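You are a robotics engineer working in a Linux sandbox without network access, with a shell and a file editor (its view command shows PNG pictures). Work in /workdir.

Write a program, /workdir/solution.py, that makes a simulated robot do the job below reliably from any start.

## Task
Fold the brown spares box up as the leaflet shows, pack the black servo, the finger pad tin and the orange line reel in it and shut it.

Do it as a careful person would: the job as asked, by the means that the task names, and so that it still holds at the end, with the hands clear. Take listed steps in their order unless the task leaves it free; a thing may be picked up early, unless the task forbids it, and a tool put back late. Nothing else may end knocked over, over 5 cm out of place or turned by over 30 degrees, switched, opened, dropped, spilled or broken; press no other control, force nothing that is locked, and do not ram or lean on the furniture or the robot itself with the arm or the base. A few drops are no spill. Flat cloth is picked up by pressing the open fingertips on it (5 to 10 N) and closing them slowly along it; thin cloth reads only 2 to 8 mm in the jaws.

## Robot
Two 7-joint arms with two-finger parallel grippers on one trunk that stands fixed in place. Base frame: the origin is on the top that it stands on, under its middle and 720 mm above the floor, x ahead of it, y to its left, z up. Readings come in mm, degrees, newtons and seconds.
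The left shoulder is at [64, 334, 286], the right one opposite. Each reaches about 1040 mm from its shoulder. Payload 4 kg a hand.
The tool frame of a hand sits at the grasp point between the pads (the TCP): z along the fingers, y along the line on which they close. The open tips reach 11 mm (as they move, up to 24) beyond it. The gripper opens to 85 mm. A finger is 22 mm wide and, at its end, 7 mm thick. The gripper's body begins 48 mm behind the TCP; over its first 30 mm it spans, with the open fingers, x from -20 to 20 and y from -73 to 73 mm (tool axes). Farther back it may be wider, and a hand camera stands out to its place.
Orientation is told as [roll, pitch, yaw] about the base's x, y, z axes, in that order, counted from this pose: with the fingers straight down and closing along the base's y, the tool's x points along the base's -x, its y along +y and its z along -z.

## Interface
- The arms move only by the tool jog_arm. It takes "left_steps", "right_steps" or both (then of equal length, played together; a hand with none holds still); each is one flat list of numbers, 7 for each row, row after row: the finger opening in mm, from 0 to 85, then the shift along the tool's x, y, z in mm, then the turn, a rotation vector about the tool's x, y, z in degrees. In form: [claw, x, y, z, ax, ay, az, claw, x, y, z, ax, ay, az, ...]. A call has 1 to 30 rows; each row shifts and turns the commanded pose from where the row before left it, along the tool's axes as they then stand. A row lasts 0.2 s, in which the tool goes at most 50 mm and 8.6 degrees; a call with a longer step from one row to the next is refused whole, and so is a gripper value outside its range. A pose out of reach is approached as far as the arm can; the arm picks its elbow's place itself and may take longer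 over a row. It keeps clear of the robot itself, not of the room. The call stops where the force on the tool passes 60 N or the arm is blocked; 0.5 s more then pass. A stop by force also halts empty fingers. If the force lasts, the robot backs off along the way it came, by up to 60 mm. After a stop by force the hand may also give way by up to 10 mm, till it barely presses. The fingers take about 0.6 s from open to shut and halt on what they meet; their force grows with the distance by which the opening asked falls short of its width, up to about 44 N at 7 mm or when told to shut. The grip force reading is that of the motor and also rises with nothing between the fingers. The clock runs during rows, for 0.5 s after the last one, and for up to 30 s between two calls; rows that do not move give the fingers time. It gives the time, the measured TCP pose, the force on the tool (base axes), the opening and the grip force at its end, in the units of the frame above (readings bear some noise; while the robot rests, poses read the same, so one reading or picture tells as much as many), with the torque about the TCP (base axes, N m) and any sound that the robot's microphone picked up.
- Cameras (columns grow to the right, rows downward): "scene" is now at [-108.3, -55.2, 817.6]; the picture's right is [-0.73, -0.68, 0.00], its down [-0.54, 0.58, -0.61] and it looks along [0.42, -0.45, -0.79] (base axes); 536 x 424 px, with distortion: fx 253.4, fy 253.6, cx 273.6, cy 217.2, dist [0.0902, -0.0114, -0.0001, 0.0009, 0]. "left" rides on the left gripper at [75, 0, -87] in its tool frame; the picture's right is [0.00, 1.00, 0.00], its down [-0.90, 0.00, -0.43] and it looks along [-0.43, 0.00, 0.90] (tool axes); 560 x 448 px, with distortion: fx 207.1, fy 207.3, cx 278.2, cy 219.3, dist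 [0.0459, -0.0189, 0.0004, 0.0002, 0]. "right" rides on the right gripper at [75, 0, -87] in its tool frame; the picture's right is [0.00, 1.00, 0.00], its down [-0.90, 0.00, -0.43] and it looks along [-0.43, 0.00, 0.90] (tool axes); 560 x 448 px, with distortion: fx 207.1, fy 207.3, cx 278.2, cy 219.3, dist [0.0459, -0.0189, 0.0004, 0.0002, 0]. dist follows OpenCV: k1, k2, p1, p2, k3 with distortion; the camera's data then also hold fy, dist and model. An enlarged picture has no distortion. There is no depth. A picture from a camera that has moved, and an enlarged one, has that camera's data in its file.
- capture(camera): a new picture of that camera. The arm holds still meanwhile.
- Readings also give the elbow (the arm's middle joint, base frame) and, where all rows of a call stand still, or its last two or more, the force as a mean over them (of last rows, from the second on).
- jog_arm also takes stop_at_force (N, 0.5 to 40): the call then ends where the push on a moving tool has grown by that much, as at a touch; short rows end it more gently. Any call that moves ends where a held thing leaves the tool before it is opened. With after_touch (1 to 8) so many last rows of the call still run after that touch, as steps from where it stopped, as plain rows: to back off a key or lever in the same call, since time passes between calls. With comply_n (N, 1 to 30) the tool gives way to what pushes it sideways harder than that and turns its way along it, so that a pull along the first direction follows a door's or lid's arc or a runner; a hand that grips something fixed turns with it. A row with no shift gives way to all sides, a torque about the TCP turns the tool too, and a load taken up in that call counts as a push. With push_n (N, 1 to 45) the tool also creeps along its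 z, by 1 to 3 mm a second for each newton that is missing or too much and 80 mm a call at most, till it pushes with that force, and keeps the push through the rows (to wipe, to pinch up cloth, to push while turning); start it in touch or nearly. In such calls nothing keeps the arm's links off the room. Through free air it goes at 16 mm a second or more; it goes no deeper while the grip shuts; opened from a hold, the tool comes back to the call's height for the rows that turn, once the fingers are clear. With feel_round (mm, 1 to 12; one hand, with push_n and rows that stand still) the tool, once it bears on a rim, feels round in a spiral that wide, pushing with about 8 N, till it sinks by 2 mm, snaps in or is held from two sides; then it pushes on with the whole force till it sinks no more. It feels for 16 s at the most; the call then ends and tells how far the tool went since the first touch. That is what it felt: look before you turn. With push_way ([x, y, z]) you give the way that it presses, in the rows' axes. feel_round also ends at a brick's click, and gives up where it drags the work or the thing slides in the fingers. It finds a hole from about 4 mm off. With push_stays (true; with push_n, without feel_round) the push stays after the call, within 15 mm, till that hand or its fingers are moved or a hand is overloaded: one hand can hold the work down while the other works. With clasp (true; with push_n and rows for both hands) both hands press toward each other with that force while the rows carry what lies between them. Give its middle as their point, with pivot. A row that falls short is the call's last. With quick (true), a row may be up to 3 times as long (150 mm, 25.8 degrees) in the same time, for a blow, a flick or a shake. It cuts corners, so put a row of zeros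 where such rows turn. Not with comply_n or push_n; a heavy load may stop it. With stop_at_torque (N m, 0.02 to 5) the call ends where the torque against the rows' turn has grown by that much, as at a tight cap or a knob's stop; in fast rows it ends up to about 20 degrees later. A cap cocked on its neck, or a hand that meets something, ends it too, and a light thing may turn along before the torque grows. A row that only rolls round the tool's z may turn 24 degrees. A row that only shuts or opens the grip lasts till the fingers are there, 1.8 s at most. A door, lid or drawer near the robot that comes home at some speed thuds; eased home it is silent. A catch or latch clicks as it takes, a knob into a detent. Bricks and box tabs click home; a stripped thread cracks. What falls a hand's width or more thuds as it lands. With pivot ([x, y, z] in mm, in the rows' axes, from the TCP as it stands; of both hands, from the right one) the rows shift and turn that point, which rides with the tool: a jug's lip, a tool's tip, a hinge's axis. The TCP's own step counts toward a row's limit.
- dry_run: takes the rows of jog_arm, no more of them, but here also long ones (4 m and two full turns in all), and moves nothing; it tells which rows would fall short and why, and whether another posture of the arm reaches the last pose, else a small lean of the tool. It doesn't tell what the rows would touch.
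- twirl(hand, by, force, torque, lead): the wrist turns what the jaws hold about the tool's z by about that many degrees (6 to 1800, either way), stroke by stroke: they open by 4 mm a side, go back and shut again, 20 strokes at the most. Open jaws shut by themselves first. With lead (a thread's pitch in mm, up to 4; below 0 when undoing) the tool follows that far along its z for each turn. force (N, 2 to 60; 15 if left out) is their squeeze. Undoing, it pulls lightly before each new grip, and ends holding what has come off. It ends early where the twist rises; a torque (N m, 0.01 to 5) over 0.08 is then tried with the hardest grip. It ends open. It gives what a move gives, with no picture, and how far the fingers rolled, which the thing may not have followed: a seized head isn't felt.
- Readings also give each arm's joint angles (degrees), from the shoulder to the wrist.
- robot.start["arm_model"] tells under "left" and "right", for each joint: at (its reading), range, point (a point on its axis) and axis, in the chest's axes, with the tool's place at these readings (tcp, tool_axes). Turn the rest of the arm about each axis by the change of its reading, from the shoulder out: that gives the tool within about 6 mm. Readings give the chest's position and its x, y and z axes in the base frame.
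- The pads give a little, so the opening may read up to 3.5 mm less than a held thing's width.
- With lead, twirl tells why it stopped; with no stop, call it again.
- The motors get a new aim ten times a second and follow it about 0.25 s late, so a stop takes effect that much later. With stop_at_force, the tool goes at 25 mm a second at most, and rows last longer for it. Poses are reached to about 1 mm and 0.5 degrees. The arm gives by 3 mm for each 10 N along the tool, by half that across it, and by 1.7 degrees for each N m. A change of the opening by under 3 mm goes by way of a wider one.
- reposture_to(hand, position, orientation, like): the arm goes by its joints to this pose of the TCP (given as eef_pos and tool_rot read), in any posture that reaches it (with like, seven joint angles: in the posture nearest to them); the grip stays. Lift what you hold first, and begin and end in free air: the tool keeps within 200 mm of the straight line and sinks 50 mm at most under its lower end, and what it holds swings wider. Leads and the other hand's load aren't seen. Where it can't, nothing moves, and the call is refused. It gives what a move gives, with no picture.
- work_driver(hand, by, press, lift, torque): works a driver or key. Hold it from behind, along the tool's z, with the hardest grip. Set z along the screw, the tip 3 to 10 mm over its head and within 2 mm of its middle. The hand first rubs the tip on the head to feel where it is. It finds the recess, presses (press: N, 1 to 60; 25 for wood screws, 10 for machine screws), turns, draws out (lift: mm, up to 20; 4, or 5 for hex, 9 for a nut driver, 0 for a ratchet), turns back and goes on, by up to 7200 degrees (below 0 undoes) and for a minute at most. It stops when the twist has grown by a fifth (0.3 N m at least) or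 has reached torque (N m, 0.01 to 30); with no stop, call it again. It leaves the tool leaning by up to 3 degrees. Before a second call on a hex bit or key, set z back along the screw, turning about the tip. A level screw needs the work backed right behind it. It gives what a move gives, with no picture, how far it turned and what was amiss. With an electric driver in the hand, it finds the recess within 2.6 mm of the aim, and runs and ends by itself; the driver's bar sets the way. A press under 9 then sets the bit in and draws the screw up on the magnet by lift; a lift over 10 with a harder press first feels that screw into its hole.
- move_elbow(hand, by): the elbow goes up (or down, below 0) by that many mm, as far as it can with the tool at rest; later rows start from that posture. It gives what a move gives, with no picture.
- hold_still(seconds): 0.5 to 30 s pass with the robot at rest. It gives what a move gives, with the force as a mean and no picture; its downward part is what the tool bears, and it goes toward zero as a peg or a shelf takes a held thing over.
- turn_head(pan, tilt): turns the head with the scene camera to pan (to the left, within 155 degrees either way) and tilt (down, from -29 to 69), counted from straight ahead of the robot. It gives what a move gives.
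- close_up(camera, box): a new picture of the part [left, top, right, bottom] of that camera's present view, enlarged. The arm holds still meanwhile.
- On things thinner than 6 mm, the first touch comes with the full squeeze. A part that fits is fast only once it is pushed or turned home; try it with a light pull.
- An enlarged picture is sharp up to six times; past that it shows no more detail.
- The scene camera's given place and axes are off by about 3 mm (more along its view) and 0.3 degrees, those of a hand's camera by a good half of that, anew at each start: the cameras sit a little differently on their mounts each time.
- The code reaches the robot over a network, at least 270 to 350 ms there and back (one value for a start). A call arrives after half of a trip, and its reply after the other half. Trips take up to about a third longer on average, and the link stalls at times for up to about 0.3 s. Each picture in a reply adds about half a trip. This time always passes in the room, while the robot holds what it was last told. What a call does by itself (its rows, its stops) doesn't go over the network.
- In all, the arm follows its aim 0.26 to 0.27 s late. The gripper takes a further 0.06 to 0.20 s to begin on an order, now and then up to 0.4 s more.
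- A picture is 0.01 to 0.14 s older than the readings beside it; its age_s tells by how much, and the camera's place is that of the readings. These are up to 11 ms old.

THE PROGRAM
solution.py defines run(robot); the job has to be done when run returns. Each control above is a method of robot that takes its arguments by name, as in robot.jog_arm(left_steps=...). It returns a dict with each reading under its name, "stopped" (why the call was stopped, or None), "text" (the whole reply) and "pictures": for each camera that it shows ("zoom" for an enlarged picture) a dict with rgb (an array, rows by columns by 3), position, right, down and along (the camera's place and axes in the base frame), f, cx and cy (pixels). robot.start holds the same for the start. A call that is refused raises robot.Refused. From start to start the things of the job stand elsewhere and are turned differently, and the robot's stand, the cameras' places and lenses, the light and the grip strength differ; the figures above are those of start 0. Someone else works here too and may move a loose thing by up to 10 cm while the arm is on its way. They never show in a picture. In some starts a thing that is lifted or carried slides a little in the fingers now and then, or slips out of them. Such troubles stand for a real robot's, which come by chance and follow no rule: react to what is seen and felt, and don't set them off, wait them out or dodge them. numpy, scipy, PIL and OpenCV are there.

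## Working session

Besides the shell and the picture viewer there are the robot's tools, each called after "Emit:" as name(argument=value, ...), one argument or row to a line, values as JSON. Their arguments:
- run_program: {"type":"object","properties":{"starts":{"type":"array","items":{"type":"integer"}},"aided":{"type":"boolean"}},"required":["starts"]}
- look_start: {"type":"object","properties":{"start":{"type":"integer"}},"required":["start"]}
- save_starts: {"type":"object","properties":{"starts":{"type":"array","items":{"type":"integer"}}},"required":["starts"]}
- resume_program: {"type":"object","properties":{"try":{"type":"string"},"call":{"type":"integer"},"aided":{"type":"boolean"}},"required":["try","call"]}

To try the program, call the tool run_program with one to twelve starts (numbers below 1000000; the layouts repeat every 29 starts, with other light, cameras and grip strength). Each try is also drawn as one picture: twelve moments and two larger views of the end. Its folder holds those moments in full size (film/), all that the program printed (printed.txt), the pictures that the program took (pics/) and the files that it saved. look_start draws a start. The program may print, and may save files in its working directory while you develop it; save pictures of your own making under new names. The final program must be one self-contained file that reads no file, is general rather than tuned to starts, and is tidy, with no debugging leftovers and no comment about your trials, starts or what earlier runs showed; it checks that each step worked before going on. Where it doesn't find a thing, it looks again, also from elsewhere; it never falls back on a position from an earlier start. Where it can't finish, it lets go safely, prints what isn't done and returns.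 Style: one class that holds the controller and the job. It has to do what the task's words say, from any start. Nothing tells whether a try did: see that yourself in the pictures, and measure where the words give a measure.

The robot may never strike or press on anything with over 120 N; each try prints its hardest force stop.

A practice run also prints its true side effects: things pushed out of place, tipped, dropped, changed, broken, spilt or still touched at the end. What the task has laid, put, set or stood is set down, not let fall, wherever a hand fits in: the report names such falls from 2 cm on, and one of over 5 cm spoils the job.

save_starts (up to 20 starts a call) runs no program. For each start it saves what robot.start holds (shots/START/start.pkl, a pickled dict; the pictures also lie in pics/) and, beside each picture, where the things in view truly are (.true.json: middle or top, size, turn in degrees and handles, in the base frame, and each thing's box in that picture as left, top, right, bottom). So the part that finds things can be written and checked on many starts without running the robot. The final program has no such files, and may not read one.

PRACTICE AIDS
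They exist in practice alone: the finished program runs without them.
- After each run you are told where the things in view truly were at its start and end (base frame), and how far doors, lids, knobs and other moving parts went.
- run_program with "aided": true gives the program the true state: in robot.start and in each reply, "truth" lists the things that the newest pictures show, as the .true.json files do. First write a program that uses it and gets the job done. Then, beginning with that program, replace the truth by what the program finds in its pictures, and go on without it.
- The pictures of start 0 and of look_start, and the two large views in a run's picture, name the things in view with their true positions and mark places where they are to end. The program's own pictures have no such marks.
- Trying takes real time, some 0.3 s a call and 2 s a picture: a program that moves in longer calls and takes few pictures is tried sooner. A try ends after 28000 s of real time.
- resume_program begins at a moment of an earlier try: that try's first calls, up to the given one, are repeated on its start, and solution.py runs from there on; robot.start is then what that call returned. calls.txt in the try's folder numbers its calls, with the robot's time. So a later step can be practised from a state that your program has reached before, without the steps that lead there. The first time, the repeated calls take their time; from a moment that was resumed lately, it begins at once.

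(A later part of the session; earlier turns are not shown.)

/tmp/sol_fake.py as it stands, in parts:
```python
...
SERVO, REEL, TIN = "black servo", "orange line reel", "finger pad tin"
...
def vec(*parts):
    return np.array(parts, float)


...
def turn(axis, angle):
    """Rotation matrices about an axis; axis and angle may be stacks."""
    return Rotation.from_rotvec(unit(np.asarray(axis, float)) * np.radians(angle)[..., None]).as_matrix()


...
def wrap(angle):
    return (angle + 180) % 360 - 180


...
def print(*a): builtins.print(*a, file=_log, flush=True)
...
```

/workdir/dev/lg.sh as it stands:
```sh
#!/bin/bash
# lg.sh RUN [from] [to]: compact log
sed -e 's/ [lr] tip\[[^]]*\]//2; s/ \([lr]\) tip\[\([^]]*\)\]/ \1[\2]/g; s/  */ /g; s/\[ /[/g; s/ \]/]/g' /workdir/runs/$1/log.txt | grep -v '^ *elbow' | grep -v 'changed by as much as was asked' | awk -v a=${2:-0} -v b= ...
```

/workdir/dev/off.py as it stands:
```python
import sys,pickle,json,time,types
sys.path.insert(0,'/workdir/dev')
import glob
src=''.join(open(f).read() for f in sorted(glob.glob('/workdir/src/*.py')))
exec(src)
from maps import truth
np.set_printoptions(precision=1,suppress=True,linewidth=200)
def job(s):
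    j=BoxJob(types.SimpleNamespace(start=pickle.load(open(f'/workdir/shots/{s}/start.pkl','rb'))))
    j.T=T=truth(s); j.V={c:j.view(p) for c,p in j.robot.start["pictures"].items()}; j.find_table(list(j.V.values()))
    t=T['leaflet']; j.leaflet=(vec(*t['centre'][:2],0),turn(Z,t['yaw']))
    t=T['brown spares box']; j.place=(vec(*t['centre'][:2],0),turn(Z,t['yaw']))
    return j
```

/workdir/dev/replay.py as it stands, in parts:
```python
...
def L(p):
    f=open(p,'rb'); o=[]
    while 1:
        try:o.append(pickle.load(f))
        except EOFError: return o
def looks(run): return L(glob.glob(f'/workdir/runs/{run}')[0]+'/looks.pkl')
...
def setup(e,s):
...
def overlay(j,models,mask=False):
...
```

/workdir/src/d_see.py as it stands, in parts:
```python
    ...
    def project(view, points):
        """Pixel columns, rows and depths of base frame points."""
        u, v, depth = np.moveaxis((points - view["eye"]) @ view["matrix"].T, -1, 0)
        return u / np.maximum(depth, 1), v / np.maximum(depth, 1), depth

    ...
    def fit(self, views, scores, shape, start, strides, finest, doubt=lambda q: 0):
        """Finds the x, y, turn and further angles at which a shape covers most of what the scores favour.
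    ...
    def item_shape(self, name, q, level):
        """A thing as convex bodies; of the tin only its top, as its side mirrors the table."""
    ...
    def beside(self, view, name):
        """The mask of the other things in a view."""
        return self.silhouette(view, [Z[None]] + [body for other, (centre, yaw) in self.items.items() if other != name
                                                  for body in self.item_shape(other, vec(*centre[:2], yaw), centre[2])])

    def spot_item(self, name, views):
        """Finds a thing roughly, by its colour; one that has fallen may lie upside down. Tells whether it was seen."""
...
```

```bash
cd /workdir; dev/lg.sh 066_start3 305 380; echo; dev/lg.sh 066_start4 255 345
```

```text
306 734 . let go: l[82.3 222.1 123.7] e[-2 -5 6] F[0 0 0] w30.0/0.1 | RLW97 lid6 LBE84 
309 736 box [322.4 -128.7 54.4] moved 2.6 err [0.5 -0.7] 0.4 BW29/0
309 736 . done back wall: | 
309 736 SLIDE right 6 at [91.5 -45. 50.2] z [0. 0. -1.]
313 751 box [322.4 -129.2 53.4] moved 3.0 err [-1.3 -1.] -0.6 
319 762 box [319.6 -131.2 17.2] moved 3.7 err [-1.3 -1.2] 0.2 
324 772 box [321.6 -131.7 17.7] moved 2.5 err [1.2 -2.3] 0.7 
324 772 STEP lid 20 left at [8. 367.] 64 [20, 10] hold [5. -117.] -92 [12, -22]
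325 777 . behind: l[2.9 362.1 42.9] e[3 1 0] F[0 -1 -1] e[0 -2 -1] F[0 1 0] | RS90 BW29 
326 782 . raise: l[-0.6 104.2 194.7] e[-1 -1 0] F[0 1 1] e[0 -2 -1] F[0 0 0] | lid17 LF61 
327 786 . raise: l[-0. 79.2 67.8] e[0 -1 0] F[1 0 3] e[0 -2 -1] F[1 0 1] | RBE90 lid57 BW90 LBE90 
328 788 . clamp: l[0.8 87.3 55.2] e[2 -5 16] F[-1 -1 25] e[0 -2 -1] F[0 0 1] | lid82 BW86 
329 790 . feel: r[-0.5 -107. 37.4] e[0 -2 0] F[-1 -3 0] | LF66 
330 792 . tuck 20: r[-0.4 -111.8 57.5] e[0 0 1] F[1 0 1] | lid86 LF57 
331 794 . tuck 0: r[0.7 -100.5 58.] e[1 -9 1] F[0 -17 4] | LF60 | box [-0. 5.] -0.7 
332 798 . lower: l[1.3 89.1 52.4] e[3 -3 12] F[1 1 21] e[0 0 0] F[0 -1 0] | BW90 LF38 | box [-1. 7.] -0.7 
335 804 . felt: l[1. 89. 52.4] e[3 -3 12] F[1 1 21] e[0 -2 -1] F[0 1 0] | | box [-1. 6.] -0.7 
336 808 . press: l[1. 89.6 52.] e[3 -3 11] F[1 1 21] e[1 -1 6] F[-1 0 17] | lid89 IW91 LF3 WT88 | box [-1. 6.] -0.7 
339 810 box [319.6 -125.7 17.5] moved 6.3 err [0.6 -0.1] 0.5 LF40/23
348 834 box [319.6 -127.2 17.9] moved 1.9 WIDE err [0.7 -1.5] 0.9 LF90/25 BW78/50 lid84/53
348 834 . done lid: | RBE87 lid53 BW50 LF25 LBE86 
 in fold
348 834 . setback: the lid did not stay folded: | 
352 851 box [322.6 -125.7 17.2] moved 4.0 err [2.9 -1.] 0.2 LF44/25
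352 PLAN [323, -126, 17]lid cpu 95
356 864 box [320.6 -127.2 17.7] moved 2.9 err [1.3 -1.8] 0.7 LF45/25
356 864 STEP lid 20 left at [8. 367.] 64 [20, 10] hold [5. -117.] -92 [12, -22]
357 870 . behind: l[0.5 360.9 41.8] e[0 0 -1] F[1 0 0] e[-2 0 0] F[1 1 0] | 
358 874 . raise: l[0.9 80.1 68.7] e[1 -1 1] F[1 1 1] e[-2 -1 0] F[0 -1 -1] | RBE89 lid66 BW84 LBE89 
359 877 . clamp: l[0.8 85.6 56.] e[3 -6 16] F[0 -2 30] e[-2 0 0] F[-1 0 -1] | RLW96 lid78 BW86 
360 878 . feel: r[-1.5 -107.3 36.8] e[-1 -3 0] F[-1 -5 0] | LF28 | box [-2. -0.] -0.7 1 
361 881 . tuck 20: r[-1.9 -111.8 58.1] e[-2 0 1] F[0 -1 0] | lid90 LF27 LLW99 
362 883 . tuck 0: r[0.4 -92.9 58.3] e[0 -1 2] F[0 -2 3] | lid91 LF17 
363 886 . lower: l[0.7 87.2 52.1] e[2 -5 11] F[1 -3 21] e[-1 1 -1] F[0 -1 1] | LF16 
366 894 . felt: l[0.5 87.7 52.2] e[2 -5 11] F[1 -1 21] e[-1 1 0] F[0 0 1] | 
367 897 . press: l[0.4 87.7 51.9] e[2 -5 11] F[1 -2 21] e[0 0 4] F[-2 2 11] | lid92 LF-14 
370 900 box [318.6 -124.7 17.8] moved 3.2 err [0.6 0.1] 0.8 LF40/9
378 923 box [318.6 -125.2 18.2] moved 1.2 WIDE err [1. -0.3] 1.2 LF88/11 BW86/51 lid78/56
378 923 . done lid: | RBE87 lid56 BW51 LF11 LBE86 
 in fold
378 923 . setback: the lid did not stay folded: | 

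256 577 orange line reel [512. -342. 3.] 0 err [0. -3.] -0 tilt 0
262 588 box [415.7 -332.4 66.3] moved 3.0 err [-0.7 2.2] -0.3 
262 588 STEP BW 29 left at [81. 280.] -93 [-9, 16] hold [-40. -61.] -90 [-1, -2]
265 600 . raised: l[85.2 114. 174.4] e[2 2 5] F[3 5 4] | RLW99 LF15 lid-6 LBE89 
267 604 . let go: l[84.3 222.2 116.3] e[0 -1 -1] F[0 0 0] w29.9/0.0 | LF34 lid4 LBE84 
270 606 box [416.2 -333.4 66.4] moved 1.2 err [-1.3 1.4] -0.6 LF58/34 BW25/0
270 606 . done back wall: | 
275 617 box [405.7 -328.4 65.8] moved 11.8 err [-1.7 13.] -1.2 LF56/34 lid11/4
275 617 STEP lid 21 left at [4. 372.] 121 [10, 26] hold [-5. -117.] -88 [-12, -22]
276 623 . behind: l[0.3 358.3 43.1] e[0 -1 0] F[-1 -1 1] e[-1 -5 9] F[0 -6 13] | BW28 | box [2. -8.] 1.2 
277 628 . raise: l[0.6 104.5 195.7] e[1 0 0] F[1 0 0] e[-1 -5 9] F[-1 -4 13] | LF39 lid13 | box [2. -8.] 1.2 
278 632 . raise: l[1.7 79.4 69.8] e[2 0 1] F[0 1 2] e[-1 -5 9] F[0 -4 14] | lid41 RBE90 BW90 LBE90 | box [2. -8.] 1.2 
279 634 . clamp: l[0.5 86.9 52.3] e[-4 -5 21] F[-1 0 21] e[-1 -5 9] F[0 -5 13] | lid68 | box [2. -8.] 1.2 
280 636 . feel: r[-1. -113. 46.1] e[-2 -8 10] F[-1 -9 14] | LF40 | box [2. -8.] 1.2 
281 638 . tuck 20: r[-1.2 -117.1 57.7] e[-1 0 1] F[0 -2 -1] | LF72 lid67 | box [2. -8.] 0.2 
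282 641 . tuck 0: r[-1.2 -97.9 55.9] e[-1 -1 0] F[0 -3 0] | LF102 lid65 | box [2. -8.] 0.2 
283 644 . lower: l[1.1 88.1 54.6] e[-4 -4 24] F[0 2 25] e[-1 0 0] F[1 -2 1] | LF67 lid68 | box [2. -8.] 0.2 
286 651 . felt: l[1.6 87.9 51.4] e[-4 -5 21] F[-2 0 20] e[0 0 1] F[0 0 0] | LF44 lid86 | box [3. -7.] 0.2 
287 654 . press: l[1.8 89.5 51.2] e[-3 -3 21] F[0 3 21] e[0 -1 6] F[0 1 11] | LF-16 lid92 BW88 | box [3. -7.] 0.2 
290 657 box [410.7 -330.4 66.8] moved 6.2 err [-0.9 1.8] 0.8 LF40/4
297 672 box [410.7 -330.4 66.8] moved 0.0 err [-0.9 1.8] 0.8 LF42/4 BW89/50 lid72/55
297 672 . done lid: | LF4 lid55 RBE87 BW50 LBE86 
 in fold
297 672 . setback: the lid did not stay folded: | 
301 687 box [411.2 -330.4 66.1] moved 1.9 err [-1.6 1.4] 0.1 LF46/4 BW88/50 lid74/55
301 PLAN [411, -330, 66]lid cpu 72
305 702 box [410.2 -330.4 66.1] moved 1.0 err [-2. 2.3] 0.1 LF45/4 BW82/50 lid4/55
305 702 STEP lid 22 left at [4. 372.] 121 [10, 26] hold [-5. -117.] -88 [-12, -22]
306 708 . behind: l[1.3 361.2 43.9] e[1 2 0] F[-1 0 0] e[-1 0 1] F[0 -1 1] | lid54 
307 714 . raise: l[0.6 103.9 197.3] e[1 0 2] F[0 1 1] e[-1 0 1] F[0 0 0] | 
308 717 . raise: l[-9.6 79.9 95.2] e[-9 1 26] F[-2 10 24] e[-3 -5 2] F[-1 -9 0] | RLW106 lid62 RBE114 LS92 BW66 LBE114 LLW106 | box [-2. -6.] 1.9 
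309 STOP jog_arm stopped in row 9 (left hand): the arm was blocked; the commanded pose is now the measured one
 in must_move < shut_lid < fold
309 720 . setback: a move ended early (stopped in row 9 (left hand): the arm was blocked; the commanded pose is now the measured one): | RLW109 lid61 RBE125 BW69 RS92 LBE
314 723 box [416.7 -339.9 68.] moved 12.8 err [-0.4 1.3] 0.0 RBE90/106 LBE90/107 RLW100/108 LLW100/107 LF45/4
314 PLAN [417, -340, 68]lid cpu 82
318 737 box [415.7 -341.9 68.3] moved 2.4 err [-2.7 2.4] 0.3 LF45/4 BW66/52
318 737 STEP lid 15 left at [4. 372.] 121 [10, 26] hold [-5. -117.] -88 [-12, -22]
319 743 . behind: l[-0.6 359.9 42.3] e[-1 1 -1] F[0 -2 0] e[0 1 0] F[0 0 1] | RLW101 lid56 RBE88 BW52 LBE88 LLW99 
320 747 . raise: l[0.9 78. 67.4] e[1 -1 -1] F[1 1 1] e[-1 1 0] F[0 -1 0] | lid67 BW84 
321 750 . clamp: l[1.1 83.6 56.5] e[-4 -9 27] F[3 -1 29] e[0 1 0] F[-1 -1 0] | LF2 lid80 RBE90 BW86 LBE90 LLW98 
322 751 . feel: r[-0. -106.1 38.6] e[-1 -1 3] F[0 -6 1] | | box [2. 2.] -0.3 1 
323 754 . tuck 20: r[-0. -110.5 57.8] e[0 0 1] F[0 0 0] | RLW100 LF1 lid92 
324 756 . tuck 0: r[0.9 -89.1 57.1] e[1 1 1] F[-1 0 1] | 
325 760 . lower: l[1.1 84.3 51.8] e[-4 -8 22] F[-3 -4 24] e[0 2 0] F[0 0 0] | LF2 | box [2. 4.] -0.3 
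328 766 . felt: l[1.7 85.3 51.8] e[-4 -7 22] F[0 -1 24] e[0 1 1] F[0 0 -1] | | box [3. 4.] -0.3 
329 770 . press: l[1.7 85.3 51.7] e[-3 -7 22] F[-1 -2 24] e[1 0 5] F[-1 1 8] | LF-26 | box [3. 4.] -0.3 
332 772 box [411.7 -336.9 67.9] moved 6.5 err [-0.6 1.3] -0.1 LF43/-4
341 800 box [411.7 -336.9 67.] moved 2.6 WIDE err [-1.9 1.3] -1.0 LF46/-4 BW86/51 lid78/56
341 800 . done lid: | LF-4 lid56 RBE88 BW51 LBE88 
 in fold
341 800 . setback: the lid did not stay folded: | 
345 814 box [413.7 -337.9 67.9] moved 3.4 err [-0.8 -0.9] -0.1 LF45/-4
345 PLAN [414, -338, 68]lid cpu 121
```

```bash
cd /workdir; for s in 9 22 25 1 2 15 10 17; do echo == $s; dev/lg.sh 066_start$s | grep -A14 "STEP lid" | grep -E "STEP|clamp|feel|tuck|lower|felt|press" | cut -c1-130; done
```

```text
== 9
307 700 STEP lid 2 left at [0. 367.] 118 [0, 10] hold [0. -117.] -90 [0, -22]
311 715 . clamp: l[0.3 88.2 54.6] e[-2 -4 17] F[1 0 25] e[0 1 1] F[-1 0 0] | lid72 
312 717 . feel: r[0.1 -106.3 36.6] e[0 -3 1] F[-1 -3 -1] | RFE91 LFE91 
313 720 . tuck 20: r[0.2 -111.5 56.3] e[0 -1 1] F[0 -1 0] | BW88 lid71 LF68 
314 722 . tuck 0: r[-0.2 -91.2 56.] e[0 0 1] F[1 -2 -1] | LF100 
315 725 . lower: l[0.1 89.8 51.6] e[-2 -3 15] F[-1 2 23] e[0 1 0] F[1 -1 0] | RLW96 lid90 LF89 
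318 732 . felt: l[0.1 89.6 51.6] e[-2 -3 15] F[0 1 23] e[0 0 0] F[0 0 0] | LLW98 
319 735 . press: l[0.1 89.2 51.5] e[-2 -4 15] F[1 0 22] e[0 0 1] F[0 0 0] | lid94 LF86 
== 22
278 630 STEP lid 19 left at [4. 367.] 62 [10, 10] hold [5. -117.] -92 [12, -22]
282 646 . clamp: l[-0.4 85.2 54.8] e[0 -8 21] F[0 1 28] e[-1 -1 1] F[-1 -1 0] | lid71 
283 648 . feel: r[-0.4 -108. 37.2] e[0 -4 0] F[-1 -5 1] | lid70 LF43 
284 651 . tuck 20: r[-0.3 -114.9 56.7] e[0 -2 0] F[-1 -4 -1] | lid68 LF66 
285 652 . tuck 0: r[-0.1 -94.6 56.7] e[0 -2 0] F[0 -3 -1] | lid69 LF101 
286 656 . lower: l[-0.1 87.9 51.9] e[1 -6 18] F[2 1 23] e[0 -1 0] F[1 0 0] | BW87 RLW98 lid89 LF89 
289 663 . felt: l[-0.6 87.8 51.9] e[1 -6 18] F[2 0 23] e[0 0 0] F[0 0 0] | lid90 
290 666 . press: l[-0.6 87.9 51.5] e[1 -6 17] F[1 0 23] e[-1 0 0] F[0 0 1] | lid93 LF86 
== 25
305 704 STEP lid 24 left at [8. 368.] 93 [20, 18] hold [10. -118.] -95 [23, -21]
309 719 . clamp: l[-0.8 88. 54.5] e[2 -3 12] F[0 0 24] e[0 -1 1] F[0 0 0] | lid73 
310 720 . feel: r[0.2 -108.6 39.4] e[1 -2 1] F[1 -3 -1] | LF49 
311 723 . tuck 20: r[0.5 -115.4 58.5] e[1 -2 0] F[1 -2 0] | BW88 lid72 LF64 
312 725 . tuck 0: r[1.2 -94.6 59.2] e[1 -1 1] F[0 -2 0] | LF98 
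313 728 . lower: l[-0.5 90. 52.3] e[2 0 9] F[1 1 17] e[0 -1 2] F[0 0 0] | RLW98 lid89 LF89 
316 735 . felt: l[-0.9 90. 52.2] e[2 -1 9] F[1 0 17] e[0 0 0] F[0 0 1] | lid90 
317 738 . press: l[-1. 89.7 52.1] e[1 -1 9] F[1 0 17] e[1 -1 1] F[0 0 1] | lid93 LF87 
== 1
337 687 STEP lid 12 left at [-8. 365.] 88 [-20, 10] hold [0. -117.] -90 [0, -22]
341 704 . clamp: l[-0.5 86.7 53.] e[-2 -5 13] F[0 -1 19] e[1 -5 10] F[-1 -7 18] | lid71 | box [-1. -7.] 0.8 
342 706 . feel: r[1. -113.6 46.] e[1 -10 11] F[-3 -10 20] | BW88 lid72 | box [-1. -7.] 0.8 
343 708 . tuck 20: r[-0.6 -118.3 55.8] e[-1 -1 0] F[-1 -1 1] | LF70 lid71 | box [-1. -7.] 0.8 
344 710 . tuck 0: r[1.5 -98.8 56.2] e[2 -1 1] F[1 -2 0] | LF99 lid68 | box [-1. -7.] 0.8 
345 714 . lower: l[-0.8 88.6 51.8] e[-3 -3 11] F[-1 1 18] e[0 -1 0] F[1 0 0] | LF90 lid88 | box [-1. -7.] 0.8 
348 720 . felt: l[-0.4 88.6 51.7] e[-2 -3 11] F[-1 2 20] e[0 -1 1] F[1 0 0] | lid89 | box [-1. -8.] 0.8 
349 724 . press: l[-0.4 88. 51.7] e[-2 -4 11] F[-1 0 20] e[0 -1 1] F[0 0 0] | LF86 lid94 | box [-1. -8.] 0.8 
== 2
293 646 STEP lid 14 left at [-8. 365.] 88 [-20, 10] hold [-5. -117.] -88 [-12, -22]
297 661 . clamp: l[0.3 87.5 55.3] e[-2 -4 14] F[0 0 24] e[0 0 0] F[0 0 0] | BW88 lid74 
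298 663 . feel: r[-0. -106.9 37.6] e[0 -3 1] F[-1 -5 0] | LFE91 
299 666 . tuck 20: r[0.3 -111.5 56.4] e[0 -1 0] F[-1 -2 0] | LF70 
300 667 . tuck 0: r[0.6 -91.1 56.1] e[1 0 0] F[0 -1 0] | lid73 LF101 
301 671 . lower: l[-0.1 88.4 52.4] e[-2 -3 11] F[-2 -1 19] e[1 0 -1] F[0 1 0] | lid90 LF89 
304 677 . felt: l[0.2 88.4 52.3] e[-2 -3 11] F[0 0 19] e[1 0 0] F[0 0 0] | 
305 681 . press: l[0.3 88.4 52.1] e[-2 -3 11] F[-1 -2 20] e[1 0 0] F[0 0 1] | lid94 LF86 
== 15
327 739 STEP lid 23 left at [4. 372.] 121 [10, 26] hold [0. -117.] -90 [0, -22]
331 756 . clamp: l[0.4 87. 54.2] e[-4 -5 24] F[2 1 25] e[0 -1 -1] F[0 0 0] | lid71 
332 758 . feel: r[-0.3 -108.5 35.1] e[-1 -4 0] F[-1 -5 -1] | LFE91 lid70 LF46 
333 760 . tuck 20: r[-0.7 -115.7 54.7] e[-1 -2 0] F[-1 -3 0] | lid68 LF67 
334 762 . tuck 0: r[-0.6 -94.9 53.3] e[-1 -2 -2] F[0 -3 0] | lid65 LF99 
335 766 . lower: l[0.1 88.8 51.6] e[-5 -4 22] F[-1 1 23] e[-1 -2 -1] F[0 0 0] | BW88 lid89 LF90 
338 772 . felt: l[0.1 88.7 51.5] e[-5 -4 22] F[-1 1 23] e[-2 -1 0] F[-1 1 0] | 
339 776 . press: l[0.2 88.5 51.5] e[-5 -4 22] F[0 0 22] e[0 -2 1] F[0 1 4] | lid94 LF86 
== 10
287 660 STEP lid 18 left at [4. 372.] 121 [10, 26] hold [0. -117.] -90 [0, -22]
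291 678 . clamp: l[1.3 85.5 55.6] e[-3 -7 25] F[1 0 25] e[-1 1 -1] F[0 0 1] | lid71 
292 680 . feel: r[0.1 -106. 34.8] e[0 -2 0] F[0 -5 0] | LF46 
293 683 . tuck 20: r[0. -110.1 54.6] e[0 0 -1] F[0 -2 0] | lid70 LF71 
294 685 . tuck 0: r[-0.8 -90.6 54.7] e[-1 0 0] F[-1 -4 0] | LF102 
295 688 . lower: l[1. 88.5 52.] e[-4 -4 22] F[0 2 23] e[0 1 -1] F[0 1 0] | BW87 lid90 LF89 
298 695 . felt: l[1.2 88.4 51.9] e[-4 -5 21] F[-1 1 23] e[-1 1 0] F[0 0 0] | 
299 698 . press: l[1.3 88.2 51.7] e[-3 -5 21] F[-2 0 22] e[0 1 1] F[-1 -1 3] | lid94 LF86 
== 17
308 655 STEP lid 34 left at [4. 371.] 92 [10, 26] hold [0. -117.] -90 [0, -22]
312 670 . clamp: l[-1.5 87.3 54.7] e[1 -1 11] F[-1 -1 23] e[-1 0 1] F[0 0 0] | lid72 
313 672 . feel: r[-0.4 -106.9 37.] e[0 -2 1] F[0 -5 0] | lid73 
314 674 . tuck 20: r[-0. -112.5 55.1] e[0 -1 0] F[-1 -2 -1] | lid72 BW88 LF69 
315 676 . tuck 0: r[-0.1 -92.5 54.8] e[0 -1 -1] F[0 -2 0] | LF100 
316 680 . lower: l[-1.4 88.6 52.] e[1 -1 8] F[1 1 18] e[-1 -1 0] F[0 0 0] | lid90 LF89 
319 686 . felt: l[-1.8 88.5 52.] e[1 -1 8] F[1 0 18] e[1 0 0] F[0 0 0] | 
320 689 . press: l[-1.8 88.3 51.6] e[1 -1 8] F[1 0 18] e[0 0 0] F[0 0 0] | lid94 LS90 LF86 
```

```bash
cd /workdir; dev/lg.sh 066_start6 0 48; echo; dev/lg.sh 066_start13 25 150; for s in 9 22 25 3 1 2 4 15 10 17; do dev/lg.sh 066_start$s | grep -A1 "STEP BW" | cut -c1-130; done
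```

```text
2 2.2 survey [181. -233. 71.2] [329.5 51. 0.] {'BS': array([540., -514.]), 'FPT': array([384., -454.]), 'OLR': array([596., -414.])}
 leaflet error [4.5 7.] -1.2
2 PLAN [261, -323, 71]RS,LS,RFE,LFE,RBE [413, -300, 80]LBE,FW,RLW,LLW,LF,BW,lid cpu 14
2 2 CARRY black servo [540. -514.] 52
5 24 black servo [550. -525.5 0.] 280 err [1. -2.5] 0 tilt 0
7 28 black servo [548.5 -526. 0.] 188 err [-0.5 -3.] 88 tilt 0
9 32 black servo [550. -524.5 0.] 280 err [1. -1.5] 0 tilt 0
11 37 black servo [548.5 -525.5 0.] 189 err [-0.5 -2.5] 89 tilt 0
13 42 black servo [550. -524.5 0.] 280 err [1. -1.5] 0 tilt 0
13 42 CARRY black servo [550. -524.5] 72
15 46 black servo [548.5 -526. 0.] 190 err [-0.5 -3.] -90 tilt 0
17 51 black servo [550.5 -524.5 0.] 279 err [1.5 -1.5] -1 tilt 0
19 55 black servo [548.5 -525.5 0.] 190 err [-0.5 -2.5] -90 tilt 0
21 60 black servo [550. -525. 0.] 279 err [1. -2.] -1 tilt 0
23 64 black servo [549. -526. 0.] 189 err [0. -3.] 89 tilt 0
 in carry < carry < park < clear_way < slide_to
23 64 . setback: the black servo did not stay where it was seen: | 
27 67 box [180. -237. 71.2] moved 4.1 err [-1.1 1.1] 0.2 
27 PLAN [261, -323, 71]RS,LS,RFE,LFE,RBE [439, -325, 77]LBE,FW,RLW,LLW,LF,BW,lid cpu 30
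27 67 CARRY black servo [549. -526.] 48
29 80 black servo [550. -524.5 0.] 282 err [1. -1.5] 2 tilt 0
31 84 black servo [549. -525.5 0.] 8 err [0. -2.5] 88 tilt 0
33 89 black servo [550. -525. 0.] 280 err [1. -2.] 0 tilt 0
35 93 black servo [548.5 -525.5 0.] 190 err [-0.5 -2.5] -90 tilt 0
37 98 black servo [551. -524.5 0.] 280 err [2. -1.5] 0 tilt 0
37 98 CARRY black servo [551. -524.5] 72
39 102 black servo [548.5 -526. 0.] 188 err [-0.5 -3.] 88 tilt 0
41 106 black servo [550. -525. 0.] 280 err [1. -2.] 0 tilt 0
43 111 black servo [548.5 -526. 0.] 189 err [-0.5 -3.] 89 tilt 0
45 116 black servo [550. -524.5 0.] 280 err [1. -1.5] 0 tilt 0
47 120 black servo [548.5 -526. 0.] 188 err [-0.5 -3.] 88 tilt 0
 in carry < carry < park < clear_way < slide_to
47 120 . setback: the black servo did not stay where it was seen: | 

27 81 black servo [40. -218. 0.] -21 err [-4. -7.] 2 tilt 0
32 94 black servo [44. -212. 0.] -21 err [0. -1.] 2 tilt 0
42 121 . set down: l[224.6 455.5 14.4] e[0 0 0] F[0 -1 1] | 
45 124 black servo [547. 507. 0.] 30 err [1. -1.] 0 tilt 0
45 124 CARRY finger pad tin [140. -230.] 62
50 137 finger pad tin [144.5 -235.5 0.] 0 err [1.5 1.5] 0 tilt 0
 in check_grip < check_grip < carry < carry < park < clear_way < slide_to
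53 144 . setback: the finger pad tin is not in the hand: | 
60 151 box [223.5 222. -19.6] moved 5.8 WIDE err [-1. 4.8] -0.6 
63 151 CARRY finger pad tin [52. -262.] 62
69 169 finger pad tin NOT SEEN
75 183 finger pad tin NOT SEEN
87 211 finger pad tin NOT SEEN
93 224 finger pad tin NOT SEEN
106 255 finger pad tin NOT SEEN
107 255 CARRY finger pad tin [24. -182.] 72
110 263 finger pad tin NOT SEEN
117 276 finger pad tin NOT SEEN
126 295 finger pad tin NOT SEEN
141 326 finger pad tin NOT SEEN
145 333 finger pad tin NOT SEEN
 in carry < carry < park < clear_way < slide_to
146 333 . setback: the finger pad tin did not stay where it was seen: | | box [1. -5.] 0.6 
150 337 box [222. 222.5 -18.5] moved 3.7 err [-0.9 4.7] 0.5 
150 PLAN [207, 31, 14]LS,RFE,RBE [335, -159, 42]LFE,LBE,FW,RLW,LLW,LF,BW,lid cpu 53
150 337 CARRY finger pad tin [32. -206.] 63
294 671 STEP BW 31 left at [81. 277.] -91 [-9, 4] hold [39. -61.] -90 [-3, -3]
297 683 . raised: l[82.5 116.7 173.5] e[-1 3 4] F[3 3 7] | RLW98 lid10 LF36 
265 601 STEP BW 18 left at [81. 277.] -91 [-9, 4] hold [7. -59.] -90 [16, 2]
268 613 . raised: l[84.2 113. 173.8] e[1 2 4] F[1 4 5] | RBE89 BW78 LBE89 RLW98 lid-1 LF8 
292 675 STEP BW 22 left at [-81. 275.] -91 [9, -8] hold [7. -54.] -88 [17, 15]
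295 686 . raised: l[-85.8 116.6 173.4] e[-2 2 4] F[-2 6 10] | BW77 lid-2 LLW99 LF45 
301 716 STEP BW 33 left at [81. 275.] -89 [-9, -8] hold [-40. -61.] -90 [-1, -2]
304 728 . raised: l[86.1 118.8 174.6] e[2 2 4] F[3 5 4] | RLW98 lid-8 LBE89 
322 653 STEP BW 28 left at [81. 275.] -89 [-9, -8] hold [39. -61.] -90 [-3, -3]
325 664 . raised: l[84.3 117.1 173.1] e[1 3 3] F[2 5 5] | BW82 RLW98 LF44 lid-7 
280 618 STEP BW 33 left at [81. 275.] -89 [-9, -8] hold [-40. -61.] -90 [-1, -2]
283 629 . raised: l[85. 117.7 173.9] e[1 1 4] F[1 3 5] | RLW98 lid9 LBE88 
262 588 STEP BW 29 left at [81. 280.] -93 [-9, 16] hold [-40. -61.] -90 [-1, -2]
265 600 . raised: l[85.2 114. 174.4] e[2 2 5] F[3 5 4] | RLW99 LF15 lid-6 LBE89 
314 709 STEP BW 26 left at [81. 280.] -93 [-9, 16] hold [-40. -61.] -90 [-1, -2]
317 720 . raised: l[85.8 113.9 173.1] e[2 2 3] F[3 5 1] | RLW99 LBE89 lid-10 LF17 
274 630 STEP BW 30 left at [81. 280.] -93 [-9, 16] hold [39. -61.] -90 [-1, -2]
277 642 . raised: l[85. 114.2 172.1] e[2 3 2] F[1 4 1] | RBE89 BW84 RLW99 lid-10 LF19 
295 624 STEP BW 19 left at [81. 275.] -89 [-9, -8] hold [-42. -55.] -45 [-4, 11]
298 635 . raised: l[83.6 120.7 174.] e[-1 4 4] F[1 4 11] | RLW99 lid3 BW74 
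```

```bash
cd /workdir; cat > /tmp/v1.py <<'E'
import sys; sys.path.insert(0,'/workdir/dev')
from replay import *
ims=[]
E=[e for e in looks('066_start13') if e[1]=='item' and e[4][0]==TIN]
for e in [E[1],E[2],E[3],E[6]]:
    j=setup(e,13); p=j.pics[0]; v=j.views[0]
    im=overlay(j,[]); u,w,d=j.project(v,vec(58,-285,19)); print(e[0],v['eye'].round(),u,w)
    im2=(im*(.5+.5*v['seen'][...,None])).astype(np.uint8); cv2.circle(im2,(int(u),int(w)),3,(0,0,255),-1); ims.append(im2)
E=[e for e in looks('066_start6') if e[1]=='item']
for e in E[:2]:
    j=setup(e,6); v=j.views[0]; im=overlay(j,[]); u,w,d=j.project(v,vec(549,-523,10)); u,w=int(u),int(w)
    g=(v['ground']*255).astype(np.uint8)
    a=cv2.resize(im[w-56:w+56,u-35:u+35],(280,448),interpolation=cv2.INTER_CUBIC); b=cv2.resize(np.dstack([g,g,(v['seen']*255).astype(np.uint8)])[w-56:w+56,u-35:u+35],(280,448))
    ims.append(np.hstack([a,b]))
cv2.imwrite('/tmp/a.png',np.vstack([np.hstack(ims[:3]),np.hstack(ims[3:])]))
E
python /tmp/v1.py
```

```text
69 [  34. -153.  144.] 279.7129586558012 196.8014309095091
75 [  96. -126.  167.] 380.6027478680495 227.03758106903544
87 [  36. -153.  143.] 275.8191817515499 196.92433523555943
110 [ -21. -200.  204.] 161.38962115131335 228.04857938645705
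```

View /tmp/a.png

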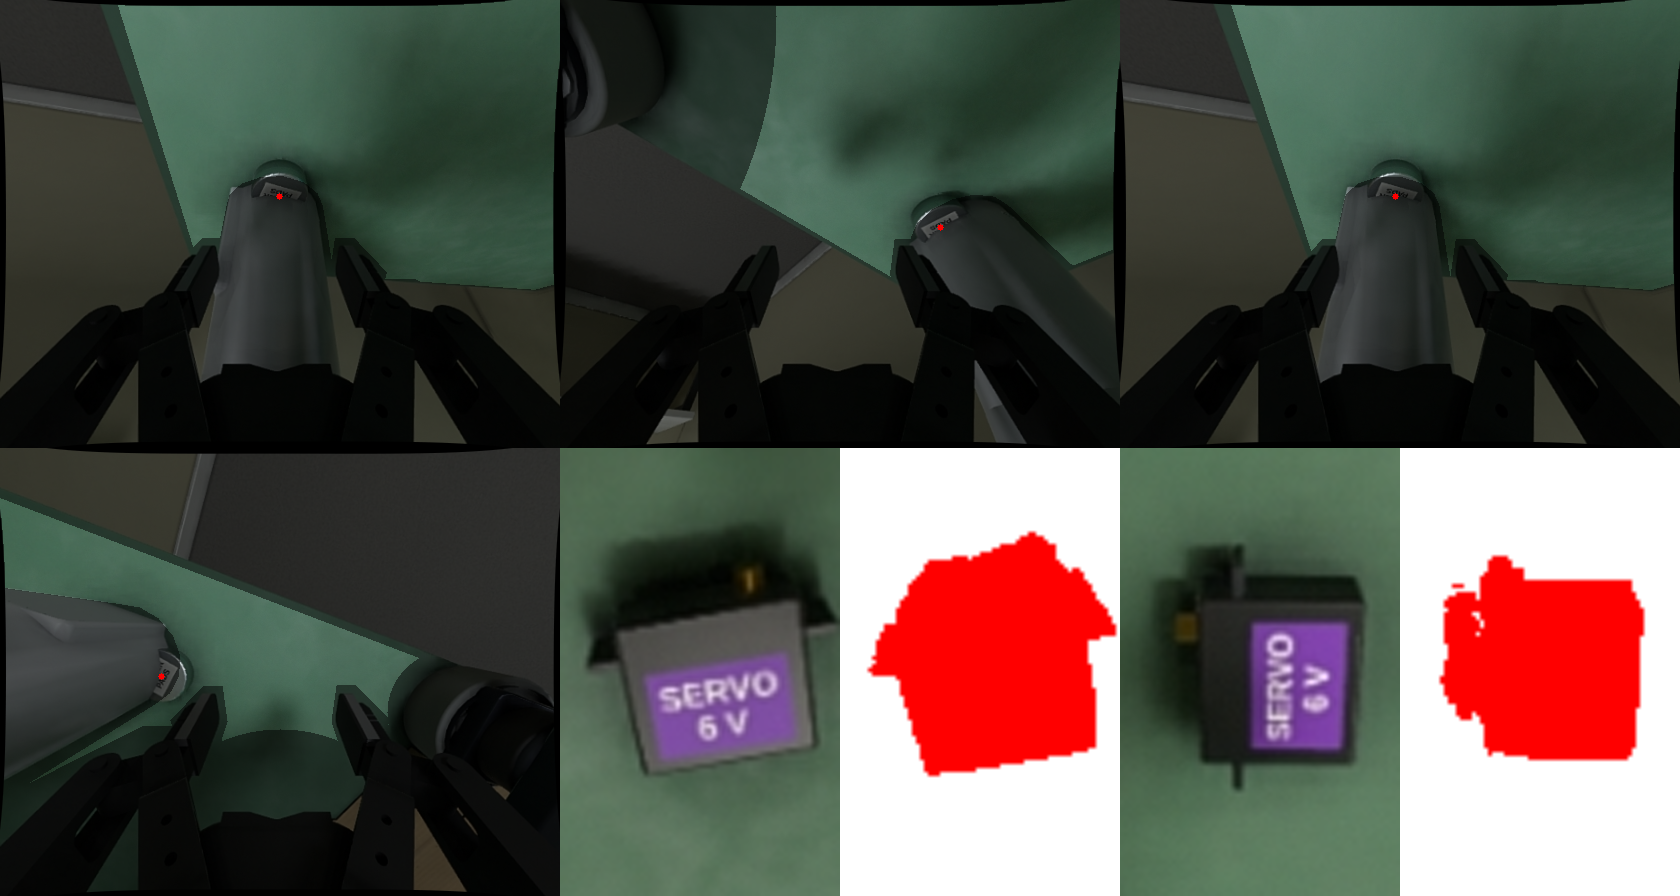

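```bash
cd /workdir; cat > /tmp/servo.py <<'E'
import sys; sys.path.insert(0,'/workdir/dev')
from replay import *
import glob,re
R=[]
for d in sorted(glob.glob('/workdir/runs/06[256]*')):
    if not os.path.exists(d+'/looks.pkl'): continue
    s=int(re.findall(r'(\d+)$',d)[0]); k=0
    for e in L(d+'/looks.pkl'):
        if e[1]=='item' and e[4][0] in (SERVO,REEL) and e[4][0] in e[5]:
            N=e[4][0]; k+=1
            if k>9: break
            j=setup(e,s)
            if not j.spot_item(N,j.views): print(d[-12:],e[0],N,'not seen'); continue
            spot=j.items[N][0]; T=e[5][N]; t=np.array(T['centre'][:2]); out=[]
            for gr in (0,1):
                sc=[]
                for v in j.views:
                    g=v['ground']|(v['green']&bool(gr))
                    sc.append((v['seen']>g+j.beside(v,N))*1.0-g)
                fits=[j.fit(j.views,sc,lambda q:j.item_shape(N,q,spot[2]),vec(*spot[:2],yaw),(4,4,12*(N==SERVO)),.1) for yaw in (range(0,360,45) if N==SERVO else [0])]
                q,_,ag=max(fits,key=lambda f:f[1])
                out+=[np.linalg.norm(q[:2]-t),wrap(q[2]-T['yaw'])*(N==SERVO),ag*10]
            loc=(spot[:2]-t)@turn(Z,T['yaw'])[:2,:2]
            R.append((N==SERVO,*out,*loc))
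            if max(out[0],out[3])>4.5 or max(abs(out[1]),abs(out[4]))>8 or min(out[2],out[5])<6.5: print(d[-12:],e[0],N[-5:],np.round(out,1),loc.round(),T['tilt'])
R=np.array(R)
for k in (0,1): r=R[R[:,0]==k]; print(k,len(r),np.median(np.abs(r[:,1:]),0).round(1),np.median(r[:,-2:],0),r[:,-2:].std(0))
E
python /tmp/servo.py; for s in 7 11; do tail -7 /tmp/fake$s/log.txt | cut -c1-160; done; dev/lg.sh 066_start10 135 152
```

```text
s/062_start0 5 servo [0.5 2.  8.5 4.5 0.5 6.6] [-3. -5.] 0
s/062_start0 16 servo [2.9 2.5 8.6 1.  4.  6.5] [-0. -5.] 0
s/062_start0 203 servo [1.  1.  5.9 1.  1.  5.9] [-2. -7.] 0
/062_start13 5 servo [  2.    2.    6.2   9.3 -85.    3.6] [-3. -4.] 0
/062_start13 10 servo [4.  2.  5.5 5.  2.  5.3] [-1. -8.] 0
/062_start13 16 servo [ 0.7  2.   7.9  5.4 12.5  4.6] [-3. -4.] 0
/062_start13 26 servo [ 1.1 -1.   8.3  4.7 11.   4.6] [-0. -4.] 0
/062_start13 133 servo [  4.5 179.    8.6   2.2   0.5   7. ] [ 3. -7.] 0
/062_start15 6 servo [ 1.6  3.5  8.1  6.3 20.   4.9] [-0. -6.] 0
/062_start15 8 servo [ 2.5  3.5  8.   8.3 -1.   5. ] [-0. -6.] 0
/062_start15 20 servo [ 2.   2.5  7.8  5.6 19.   5.1] [ 2. -6.] 0
/062_start15 22 servo [3.  2.5 7.7 9.7 2.5 4.6] [ 2. -6.] 0
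/062_start22 6 servo [ 3.5 -2.5  8.6  5.7  2.   6.9] [-1. -7.] 0
/062_start22 15 servo [3.  1.  9.  6.4 1.  7.4] [-4. -7.] 0
/062_start25 6 servo [2.2 2.  7.3 9.7 6.5 4.9] [-2. -6.] 0
/062_start25 15 servo [ 3.   1.   7.3 14.6 10.   4.4] [ 0. -8.] 0
/062_start25 264 servo [3.4 1.  8.4 8.  1.  4.5] [ 0. -8.] 0
/062_start25 274 servo [390.9 101.5   4.9 390.9 101.5   4.9] [129. 374.] 0
/062_start26 18 servo [2.1 3.  7.7 1.5 0.  6.4] [-2. -4.] 0
/062_start26 20 servo [3.4 4.5 8.2 3.8 3.  5.8] [ 1. -6.] 0
/062_start26 29 servo [   5.4 -174.     8.     4.3   -1.5    5.8] [ 4. -5.] 0
s/062_start3 116 servo [3.5 4.5 8.3 4.6 0.  6.4] [-1. -9.] 0
s/062_start3 126 servo [3.9 2.5 8.2 5.9 1.  6.2] [-1. -6.] 0
s/062_start3 245 servo [3.2 4.  8.1 5.2 1.  6. ] [-1. -6.] 0
s/062_start3 258 servo [4.6 3.  8.1 5.  0.  6.1] [-3. -9.] 0
s/062_start3 269 servo [5.7 4.5 6.5 5.7 4.5 6.5] [ 2. -8.] 0
s/062_start9 6 servo [4.5 1.  7.8 2.1 1.  5.5] [ 0. -7.] 0
s/062_start9 8 servo [ 3.2 13.   6.9  6.1  1.   5.2] [ 0. -7.] 0
s/062_start9 18 servo [4.6 8.5 7.5 5.4 2.5 5.4] [-1. -5.] 0
s/062_start9 174 servo [ 3.5 11.5  7.4  2.   1.   6.7] [-1. -9.] 0
s/062_start9 185 servo [2.5 5.  6.1 2.5 5.  6.1] [-1. -7.] 0
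s/065_start0 5 servo [ 0.5  5.   8.7  3.2 -1.   6.5] [-3. -5.] 0
s/065_start0 7 servo [1.8 3.5 8.6 3.5 5.  6.4] [-3. -5.] 0
s/065_start0 212 servo [2.2 0.  8.4 3.2 0.  6.5] [-1. -4.] 0
s/065_start0 223 servo [1.1 3.  5.9 1.1 3.  5.9] [ 0. -7.] 0
s/065_start1 5 servo [ 3.2 -1.   7.7  4.6  5.   4.7] [-4. -6.] 0
s/065_start1 8 servo [2.8 0.5 7.9 7.4 3.5 5.2] [-1. -8.] 0
s/065_start1 19 servo [4.  1.  7.6 8.4 2.5 4.9] [-3. -6.] 0
s/065_start1 240 servo [3.6 1.  7.4 7.8 1.  4.8] [-3. -6.] 0
s/065_start1 252 servo [7.9 2.5 6.1 7.9 2.5 6.1] [ 1. -8.] 0
/065_start13 7 servo [ 3.6 -2.5  6.7 11.  14.   2. ] [-3. -4.] 0
/065_start13 14 servo [ 1.   3.5  7.9  6.3 11.   4.6] [-3. -4.] 0
/065_start13 25 servo [ 1.5  0.   8.3  6.3 10.5  4.5] [ 1. -6.] 0
/065_start13 107 servo [  1.4   0.    8.5  12.5 -90.    4.4] [ 1. -6.] 0
/065_start13 118 servo [1.  0.  8.7 3.6 3.  4.5] [-1. -5.] 0
/065_start13 323 servo [ 0.5 -3.   8.4  3.6  0.   5.6] [-1. -5.] 0
/065_start22 6 servo [ 3.  -2.5  8.8  5.7  2.   7.1] [-1. -7.] 0
/065_start22 16 servo [   2.5 -178.5    8.9    5.1    0.     7.5] [-0. -7.] 0
/065_start22 209 servo [  4.6 -90.    7.5  12.1   0.    4.7] [-0. -7.] 0
/065_start22 228 servo [  1.6 176.5   8.6   7.1 167.5   4.6] [ 3. -1.] 180
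/065_start22 248 servo [  1.  178.    8.5   6.2 170.5   4.9] [ 3. -1.] 180
/065_start22 259 servo [  1.  179.5   8.5   5.2 172.    4.6] [ 3. -1.] 180
/065_start22 278 servo [  1.  179.5   8.5   5.1 166.    4.5] [ 3. -1.] 180
/065_start22 298 servo [   5.6 -170.     7.3    5.6 -170.     4.8] [6. 1.] 180
/065_start22 308 servo [   2.1  178.     7.9   12.7 -179.     5.3] [-5.  4.] 180
/065_start25 6 servo [ 2.2  3.5  7.1 10.2  2.   4.6] [-2. -6.] 0
/065_start25 16 servo [ 0.5  1.5  6.9 14.5  3.   4.3] [-3. -8.] 0
/065_start26 18 servo [ 2.1  3.   7.5  2.1 -1.5  6.3] [-2. -4.] 0
/065_start26 20 servo [2.2 7.5 8.2 4.5 3.  5.7] [ 1. -6.] 0
/065_start26 30 servo [ 3.5 87.5  7.4  5.2 -4.   4.9] [-0. -7.] 0
/065_start26 243 servo [ 2.   0.5  5.5  3.  -2.5  4.5] [ -0. -11.] 0
/065_start26 257 servo [ 6.7 -3.5  4.2  6.7 -3.5  4.2] [ 4. -8.] 0
s/065_start3 106 servo [3.2 4.5 8.3 4.7 1.5 6.3] [-1. -9.] 0
s/065_start3 117 servo [2.5 0.5 8.3 5.7 2.  6.1] [ 1. -7.] 0
s/065_start3 251 servo [2.8 0.5 8.2 5.4 0.5 6.2] [ 1. -7.] 0
s/065_start3 264 servo [4.2 1.5 6.3 4.2 1.5 6.3] [-1. -5.] 0
s/065_start9 6 servo [ 5.5  4.   7.4  8.3 76.   3.6] [ 0. -7.] 0
s/065_start9 8 servo [ 3.2 13.   7.2  5.7 -2.   5.3] [ 0. -7.] 0
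s/065_start9 19 servo [ 3.8 13.5  6.8  5.4  3.   5.1] [ -1. -10.] 0
s/066_start1 5 servo [ 3.2 -1.   7.8  4.6  6.5  4.8] [-1. -8.] 0
s/066_start1 7 servo [ 3.2  0.5  7.6  7.1 -1.   5.3] [-4. -6.] 0
s/066_start1 19 servo [2.8 1.  7.6 8.7 2.5 4.9] [ 1. -5.] 0
s/066_start1 248 servo [2.8 4.  7.4 7.4 1.  4.9] [-1. -8.] 0
s/066_start1 261 servo [ 4.3 -0.5  7.4  1.1  2.5  5.8] [-3. -4.] 0
s/066_start1 263 servo [3.6 4.  7.4 6.8 2.5 4.7] [-5. -7.] 0
/066_start10 8 servo [2.5 0.5 6.7 5.  0.5 6.3] [-1. -7.] 0
/066_start10 18 servo [2.1 0.  6.9 4.6 0.  6. ] [-2. -6.] 0
/066_start10 232 servo [1.6 0.  7.8 5.4 0.  6. ] [-2. -6.] 0
/066_start10 243 servo [4.1 1.  6.1 4.1 1.  6.1] [-4. -6.] 0
/066_start13 21 servo [  2.7   2.    6.2   8.9 -86.5   3.7] [-3. -4.] 0
/066_start13 27 servo [3.2 5.  5.4 4.6 3.5 5.3] [-1. -8.] 0
/066_start13 32 servo [ 1.   2.   7.9  5.9 11.   4.8] [-3. -4.] 0
/066_start13 45 servo [  1.4   0.    7.4   8.7 -90.    5. ] [-1. -6.] 0
/066_start15 6 servo [ 1.1  2.   8.1  5.6 21.5  4.7] [-0. -6.] 0
/066_start15 8 servo [2.5 5.  7.9 6.3 2.  4.9] [-0. -6.] 0
/066_start15 18 servo [4.1 2.  8.3 7.  2.  5.2] [ 2. -8.] 0
/066_start15 266 servo [3.5 3.5 8.4 4.1 2.  6.3] [ 2. -8.] 0
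/066_start15 277 servo [5.1 3.  5.7 5.1 3.  5.7] [ 1. -9.] 0
/066_start17 31  reel [ 5.  -0.   9.4  4.5 -0.   9.4] [ -1. -15.] 0
/066_start17 232 servo [ 3.2  1.   6.6  2.2 -0.5  5.7] [ 2. -4.] 0
/066_start17 235 servo [ 5.1  1.   8.1  1.4 -2.   6.4] [ 2. -4.] 0
/066_start17 251 servo [ 3.6 -2.   5.3  2.2 -2.   5. ] [-2. -8.] 0
/066_start17 261 servo [   2.5 -165.5    4.5    2.5 -165.5    4.5] [ 0. -7.] 0
/066_start17 278  reel [ 5.  -0.   9.4  5.  -0.   9.3] [ -1. -15.] 0
s/066_start2 52 servo [2.1 0.5 6.2 2.1 0.5 6.2] [-4. -6.] 0
s/066_start2 54 servo [3.5 0.5 6.5 3.5 0.5 6.5] [-4. -6.] 0
s/066_start2 65 servo [ 7.9 13.5  8.3  2.2  0.   6.4] [-1. -8.] 0
s/066_start2 238 servo [ 8.1 10.5  8.7  3.8  3.   6.9] [-1. -8.] 0
s/066_start2 275  reel [ 5.6 -0.  10.   5.6 -0.  10. ] [  3. -11.] 0
/066_start22 6 servo [ 3.5 -1.   8.6  5.7  0.5  6.8] [-1. -7.] 0
/066_start22 16 servo [2.5 1.  9.  5.  1.  7.5] [-1. -6.] 0
/066_start22 209 servo [   3.4 -174.5    8.6   15.2    1.     5.3] [-1. -6.] 0
/066_start22 227 servo [ 0.5  3.5  8.  10.8  3.5  5.4] [ 2. -5.] 0
/066_start22 237 servo [13.6 -1.5  6.  13.6 -1.5  6. ] [ 4. -6.] 0
/066_start25 6 servo [ 2.2  3.5  7.3 10.7  2.   4.9] [-2. -6.] 0
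/066_start25 16 servo [ 1.   3.   7.1 16.5  0.   4.4] [ 0. -8.] 0
/066_start25 251 servo [3.2 0.  8.1 6.6 3.  4.3] [ 0. -8.] 0
/066_start25 262 servo [ 4.  -2.   4.8  4.  -2.   4.8] [-1. -5.] 0
s/066_start3 68 servo [3.9 3.  8.3 5.1 0.  6.2] [-1. -9.] 0
s/066_start3 79 servo [3.2 2.5 8.2 6.1 1.  6. ] [-1. -5.] 0
s/066_start3 255 servo [2.5 1.  8.3 6.2 2.5 6.1] [-1. -5.] 0
s/066_start3 267 servo [2.5 1.5 6.4 2.5 1.5 6.4] [ 0. -8.] 0
s/066_start4 5 servo [ 2.1 -2.   8.6  3.6  2.5  5.8] [ 2. -7.] 0
s/066_start4 7 servo [ 3.2 -2.   6.2  6.2 -2.   5.7] [ 2. -7.] 0
s/066_start4 17 servo [2.  0.  5.9 5.1 0.  5.2] [ 1. -6.] 0
s/066_start4 222 servo [   0.7 -180.     6.1    4.1    0.     4.7] [ 1. -6.] 0
s/066_start4 232 servo [4.1 1.  6.1 4.1 1.  6.1] [-3. -9.] 0
s/066_start6 7 servo [  3.  -92.5   7.6   3.6   0.5   5.7] [ 1. -9.] 0
s/066_start6 9 servo [1.8 0.5 9.3 2.2 5.  6.5] [ 2. -5.] 0
s/066_start6 11 servo [  2.5 -91.    7.4   3.2   0.5   5.6] [ 1. -9.] 0
s/066_start6 15 servo [  3.  -89.5   7.6   4.    0.5   5.6] [ 1. -9.] 0
s/066_start6 19 servo [  2.5 -89.5   8.    4.1   2.    5.7] [ 1. -9.] 0
s/066_start9 6 servo [4.5 1.  7.9 2.  1.  5.6] [ 0. -7.] 0
s/066_start9 8 servo [ 2.9 13.   7.   4.2  1.   5.3] [ 0. -7.] 0
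s/066_start9 19 servo [ 4.  15.5  7.3  5.2  2.   4.9] [-3. -8.] 0
s/066_start9 247 servo [  4.  -91.    5.7   4.1  -4.    5. ] [ 1. -4.] 0
s/066_start9 259 servo [ 1.8 -8.   5.5  1.8 -8.   5.5] [-3. -5.] 0
0 73 [1.6 0.  9.9 1.6 0.  9.9 2.3 9.4] [-0.3 -8.3] [3.9 9.5]
1 135 [2.8 2.5 7.8 5.1 2.  5.6 1.3 6.3] [-0.4 -6.3] [11.3 32.7]
50 157 CARRY black servo [ 434. -639.] 54
   -> [ 610. -730.]
60 176 CARRY finger pad tin [ 557. -625.] 45
   in bring < bring < carry_to < carry < carry < park < clear_way < slide_to
65 184   . setback: no free way for the arms: |  
Not finished, as too many setbacks. Not folded: left back ear, front wall, right lid wing, left lid wing, lid flap, back wall, lid. Not packed: black servo, fin
END 197.6 cpu 16 ['right back ear'] 
54 151 STEP LFE 32 right at [-143.  -95.] -175 [-1, -10] hold [ 1. 70.] -45 [3, -1]
62 178 STEP RBE 30 left at [146.  98.] -176 [11, 12] hold [ -4. -76.] -135 [-11, -14]
67 197 CARRY orange line reel [ 578. -392.] 39
   in bring < bring < carry_to < carry < carry < park < clear_way < slide_to
73 210   . setback: no free way for the arms: |  | box [-20. 187.] 0.0  
Not finished, as too many setbacks. Not folded: left back ear, front wall, right lid wing, left lid wing, lid flap, back wall, lid. Not packed: black servo, fin
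END 224.00000000000003 cpu 12 ['right back ear'] 
138 321 box [405.5 -396.1 76.2] moved 2.9 err [-0.8 -0.3] 0.2 
138 321 STEP FW 22 right at [-12. -222.] -90 [6, -1] hold [-5. 72.] 176 [24, 16]
139 325 . down: r[-15.8 -219.8 0.1] e[-1 -2 4] F[1 -1 5] e[-7 -5 31] F[5 3 28] | 
140 328 . push: r[-16. -210.1 0.] e[-1 -8 6] F[0 -10 5] e[-11 -2 33] F[1 6 29] | 
141 331 . pried: r[-16.1 -201.6 28.7] e[-1 -11 7] F[-1 -14 4] e[-11 -1 33] F[0 7 29] | WT18 IW17 
142 STOP jog_arm stopped in row 29 (left hand): the arm was blocked; the commanded pose is now the measured one
 in must_move < roll_front < fold
142 338 . setback: a move ended early (stopped in row 29 (left hand): the arm was blocked; the commanded pose is now the measured one): | WT50 FW12 IW13 | box [0. 6.] -0.
147 342 box [403.5 -394.6 76.1] moved 2.5 err [0.7 -5.1] 0.1 FW-7/0 WT35/23
147 PLAN [389, -349, 60]FW,RLW,LLW,LF,BW,lid cpu 48
147 342 SLIDE right 4 at [91.5 45. 50.2] z [0. 0. -1.]
151 368 box [398.5 -393.6 76.1] moved 5.1 err [0.5 0.] 0.1 
```

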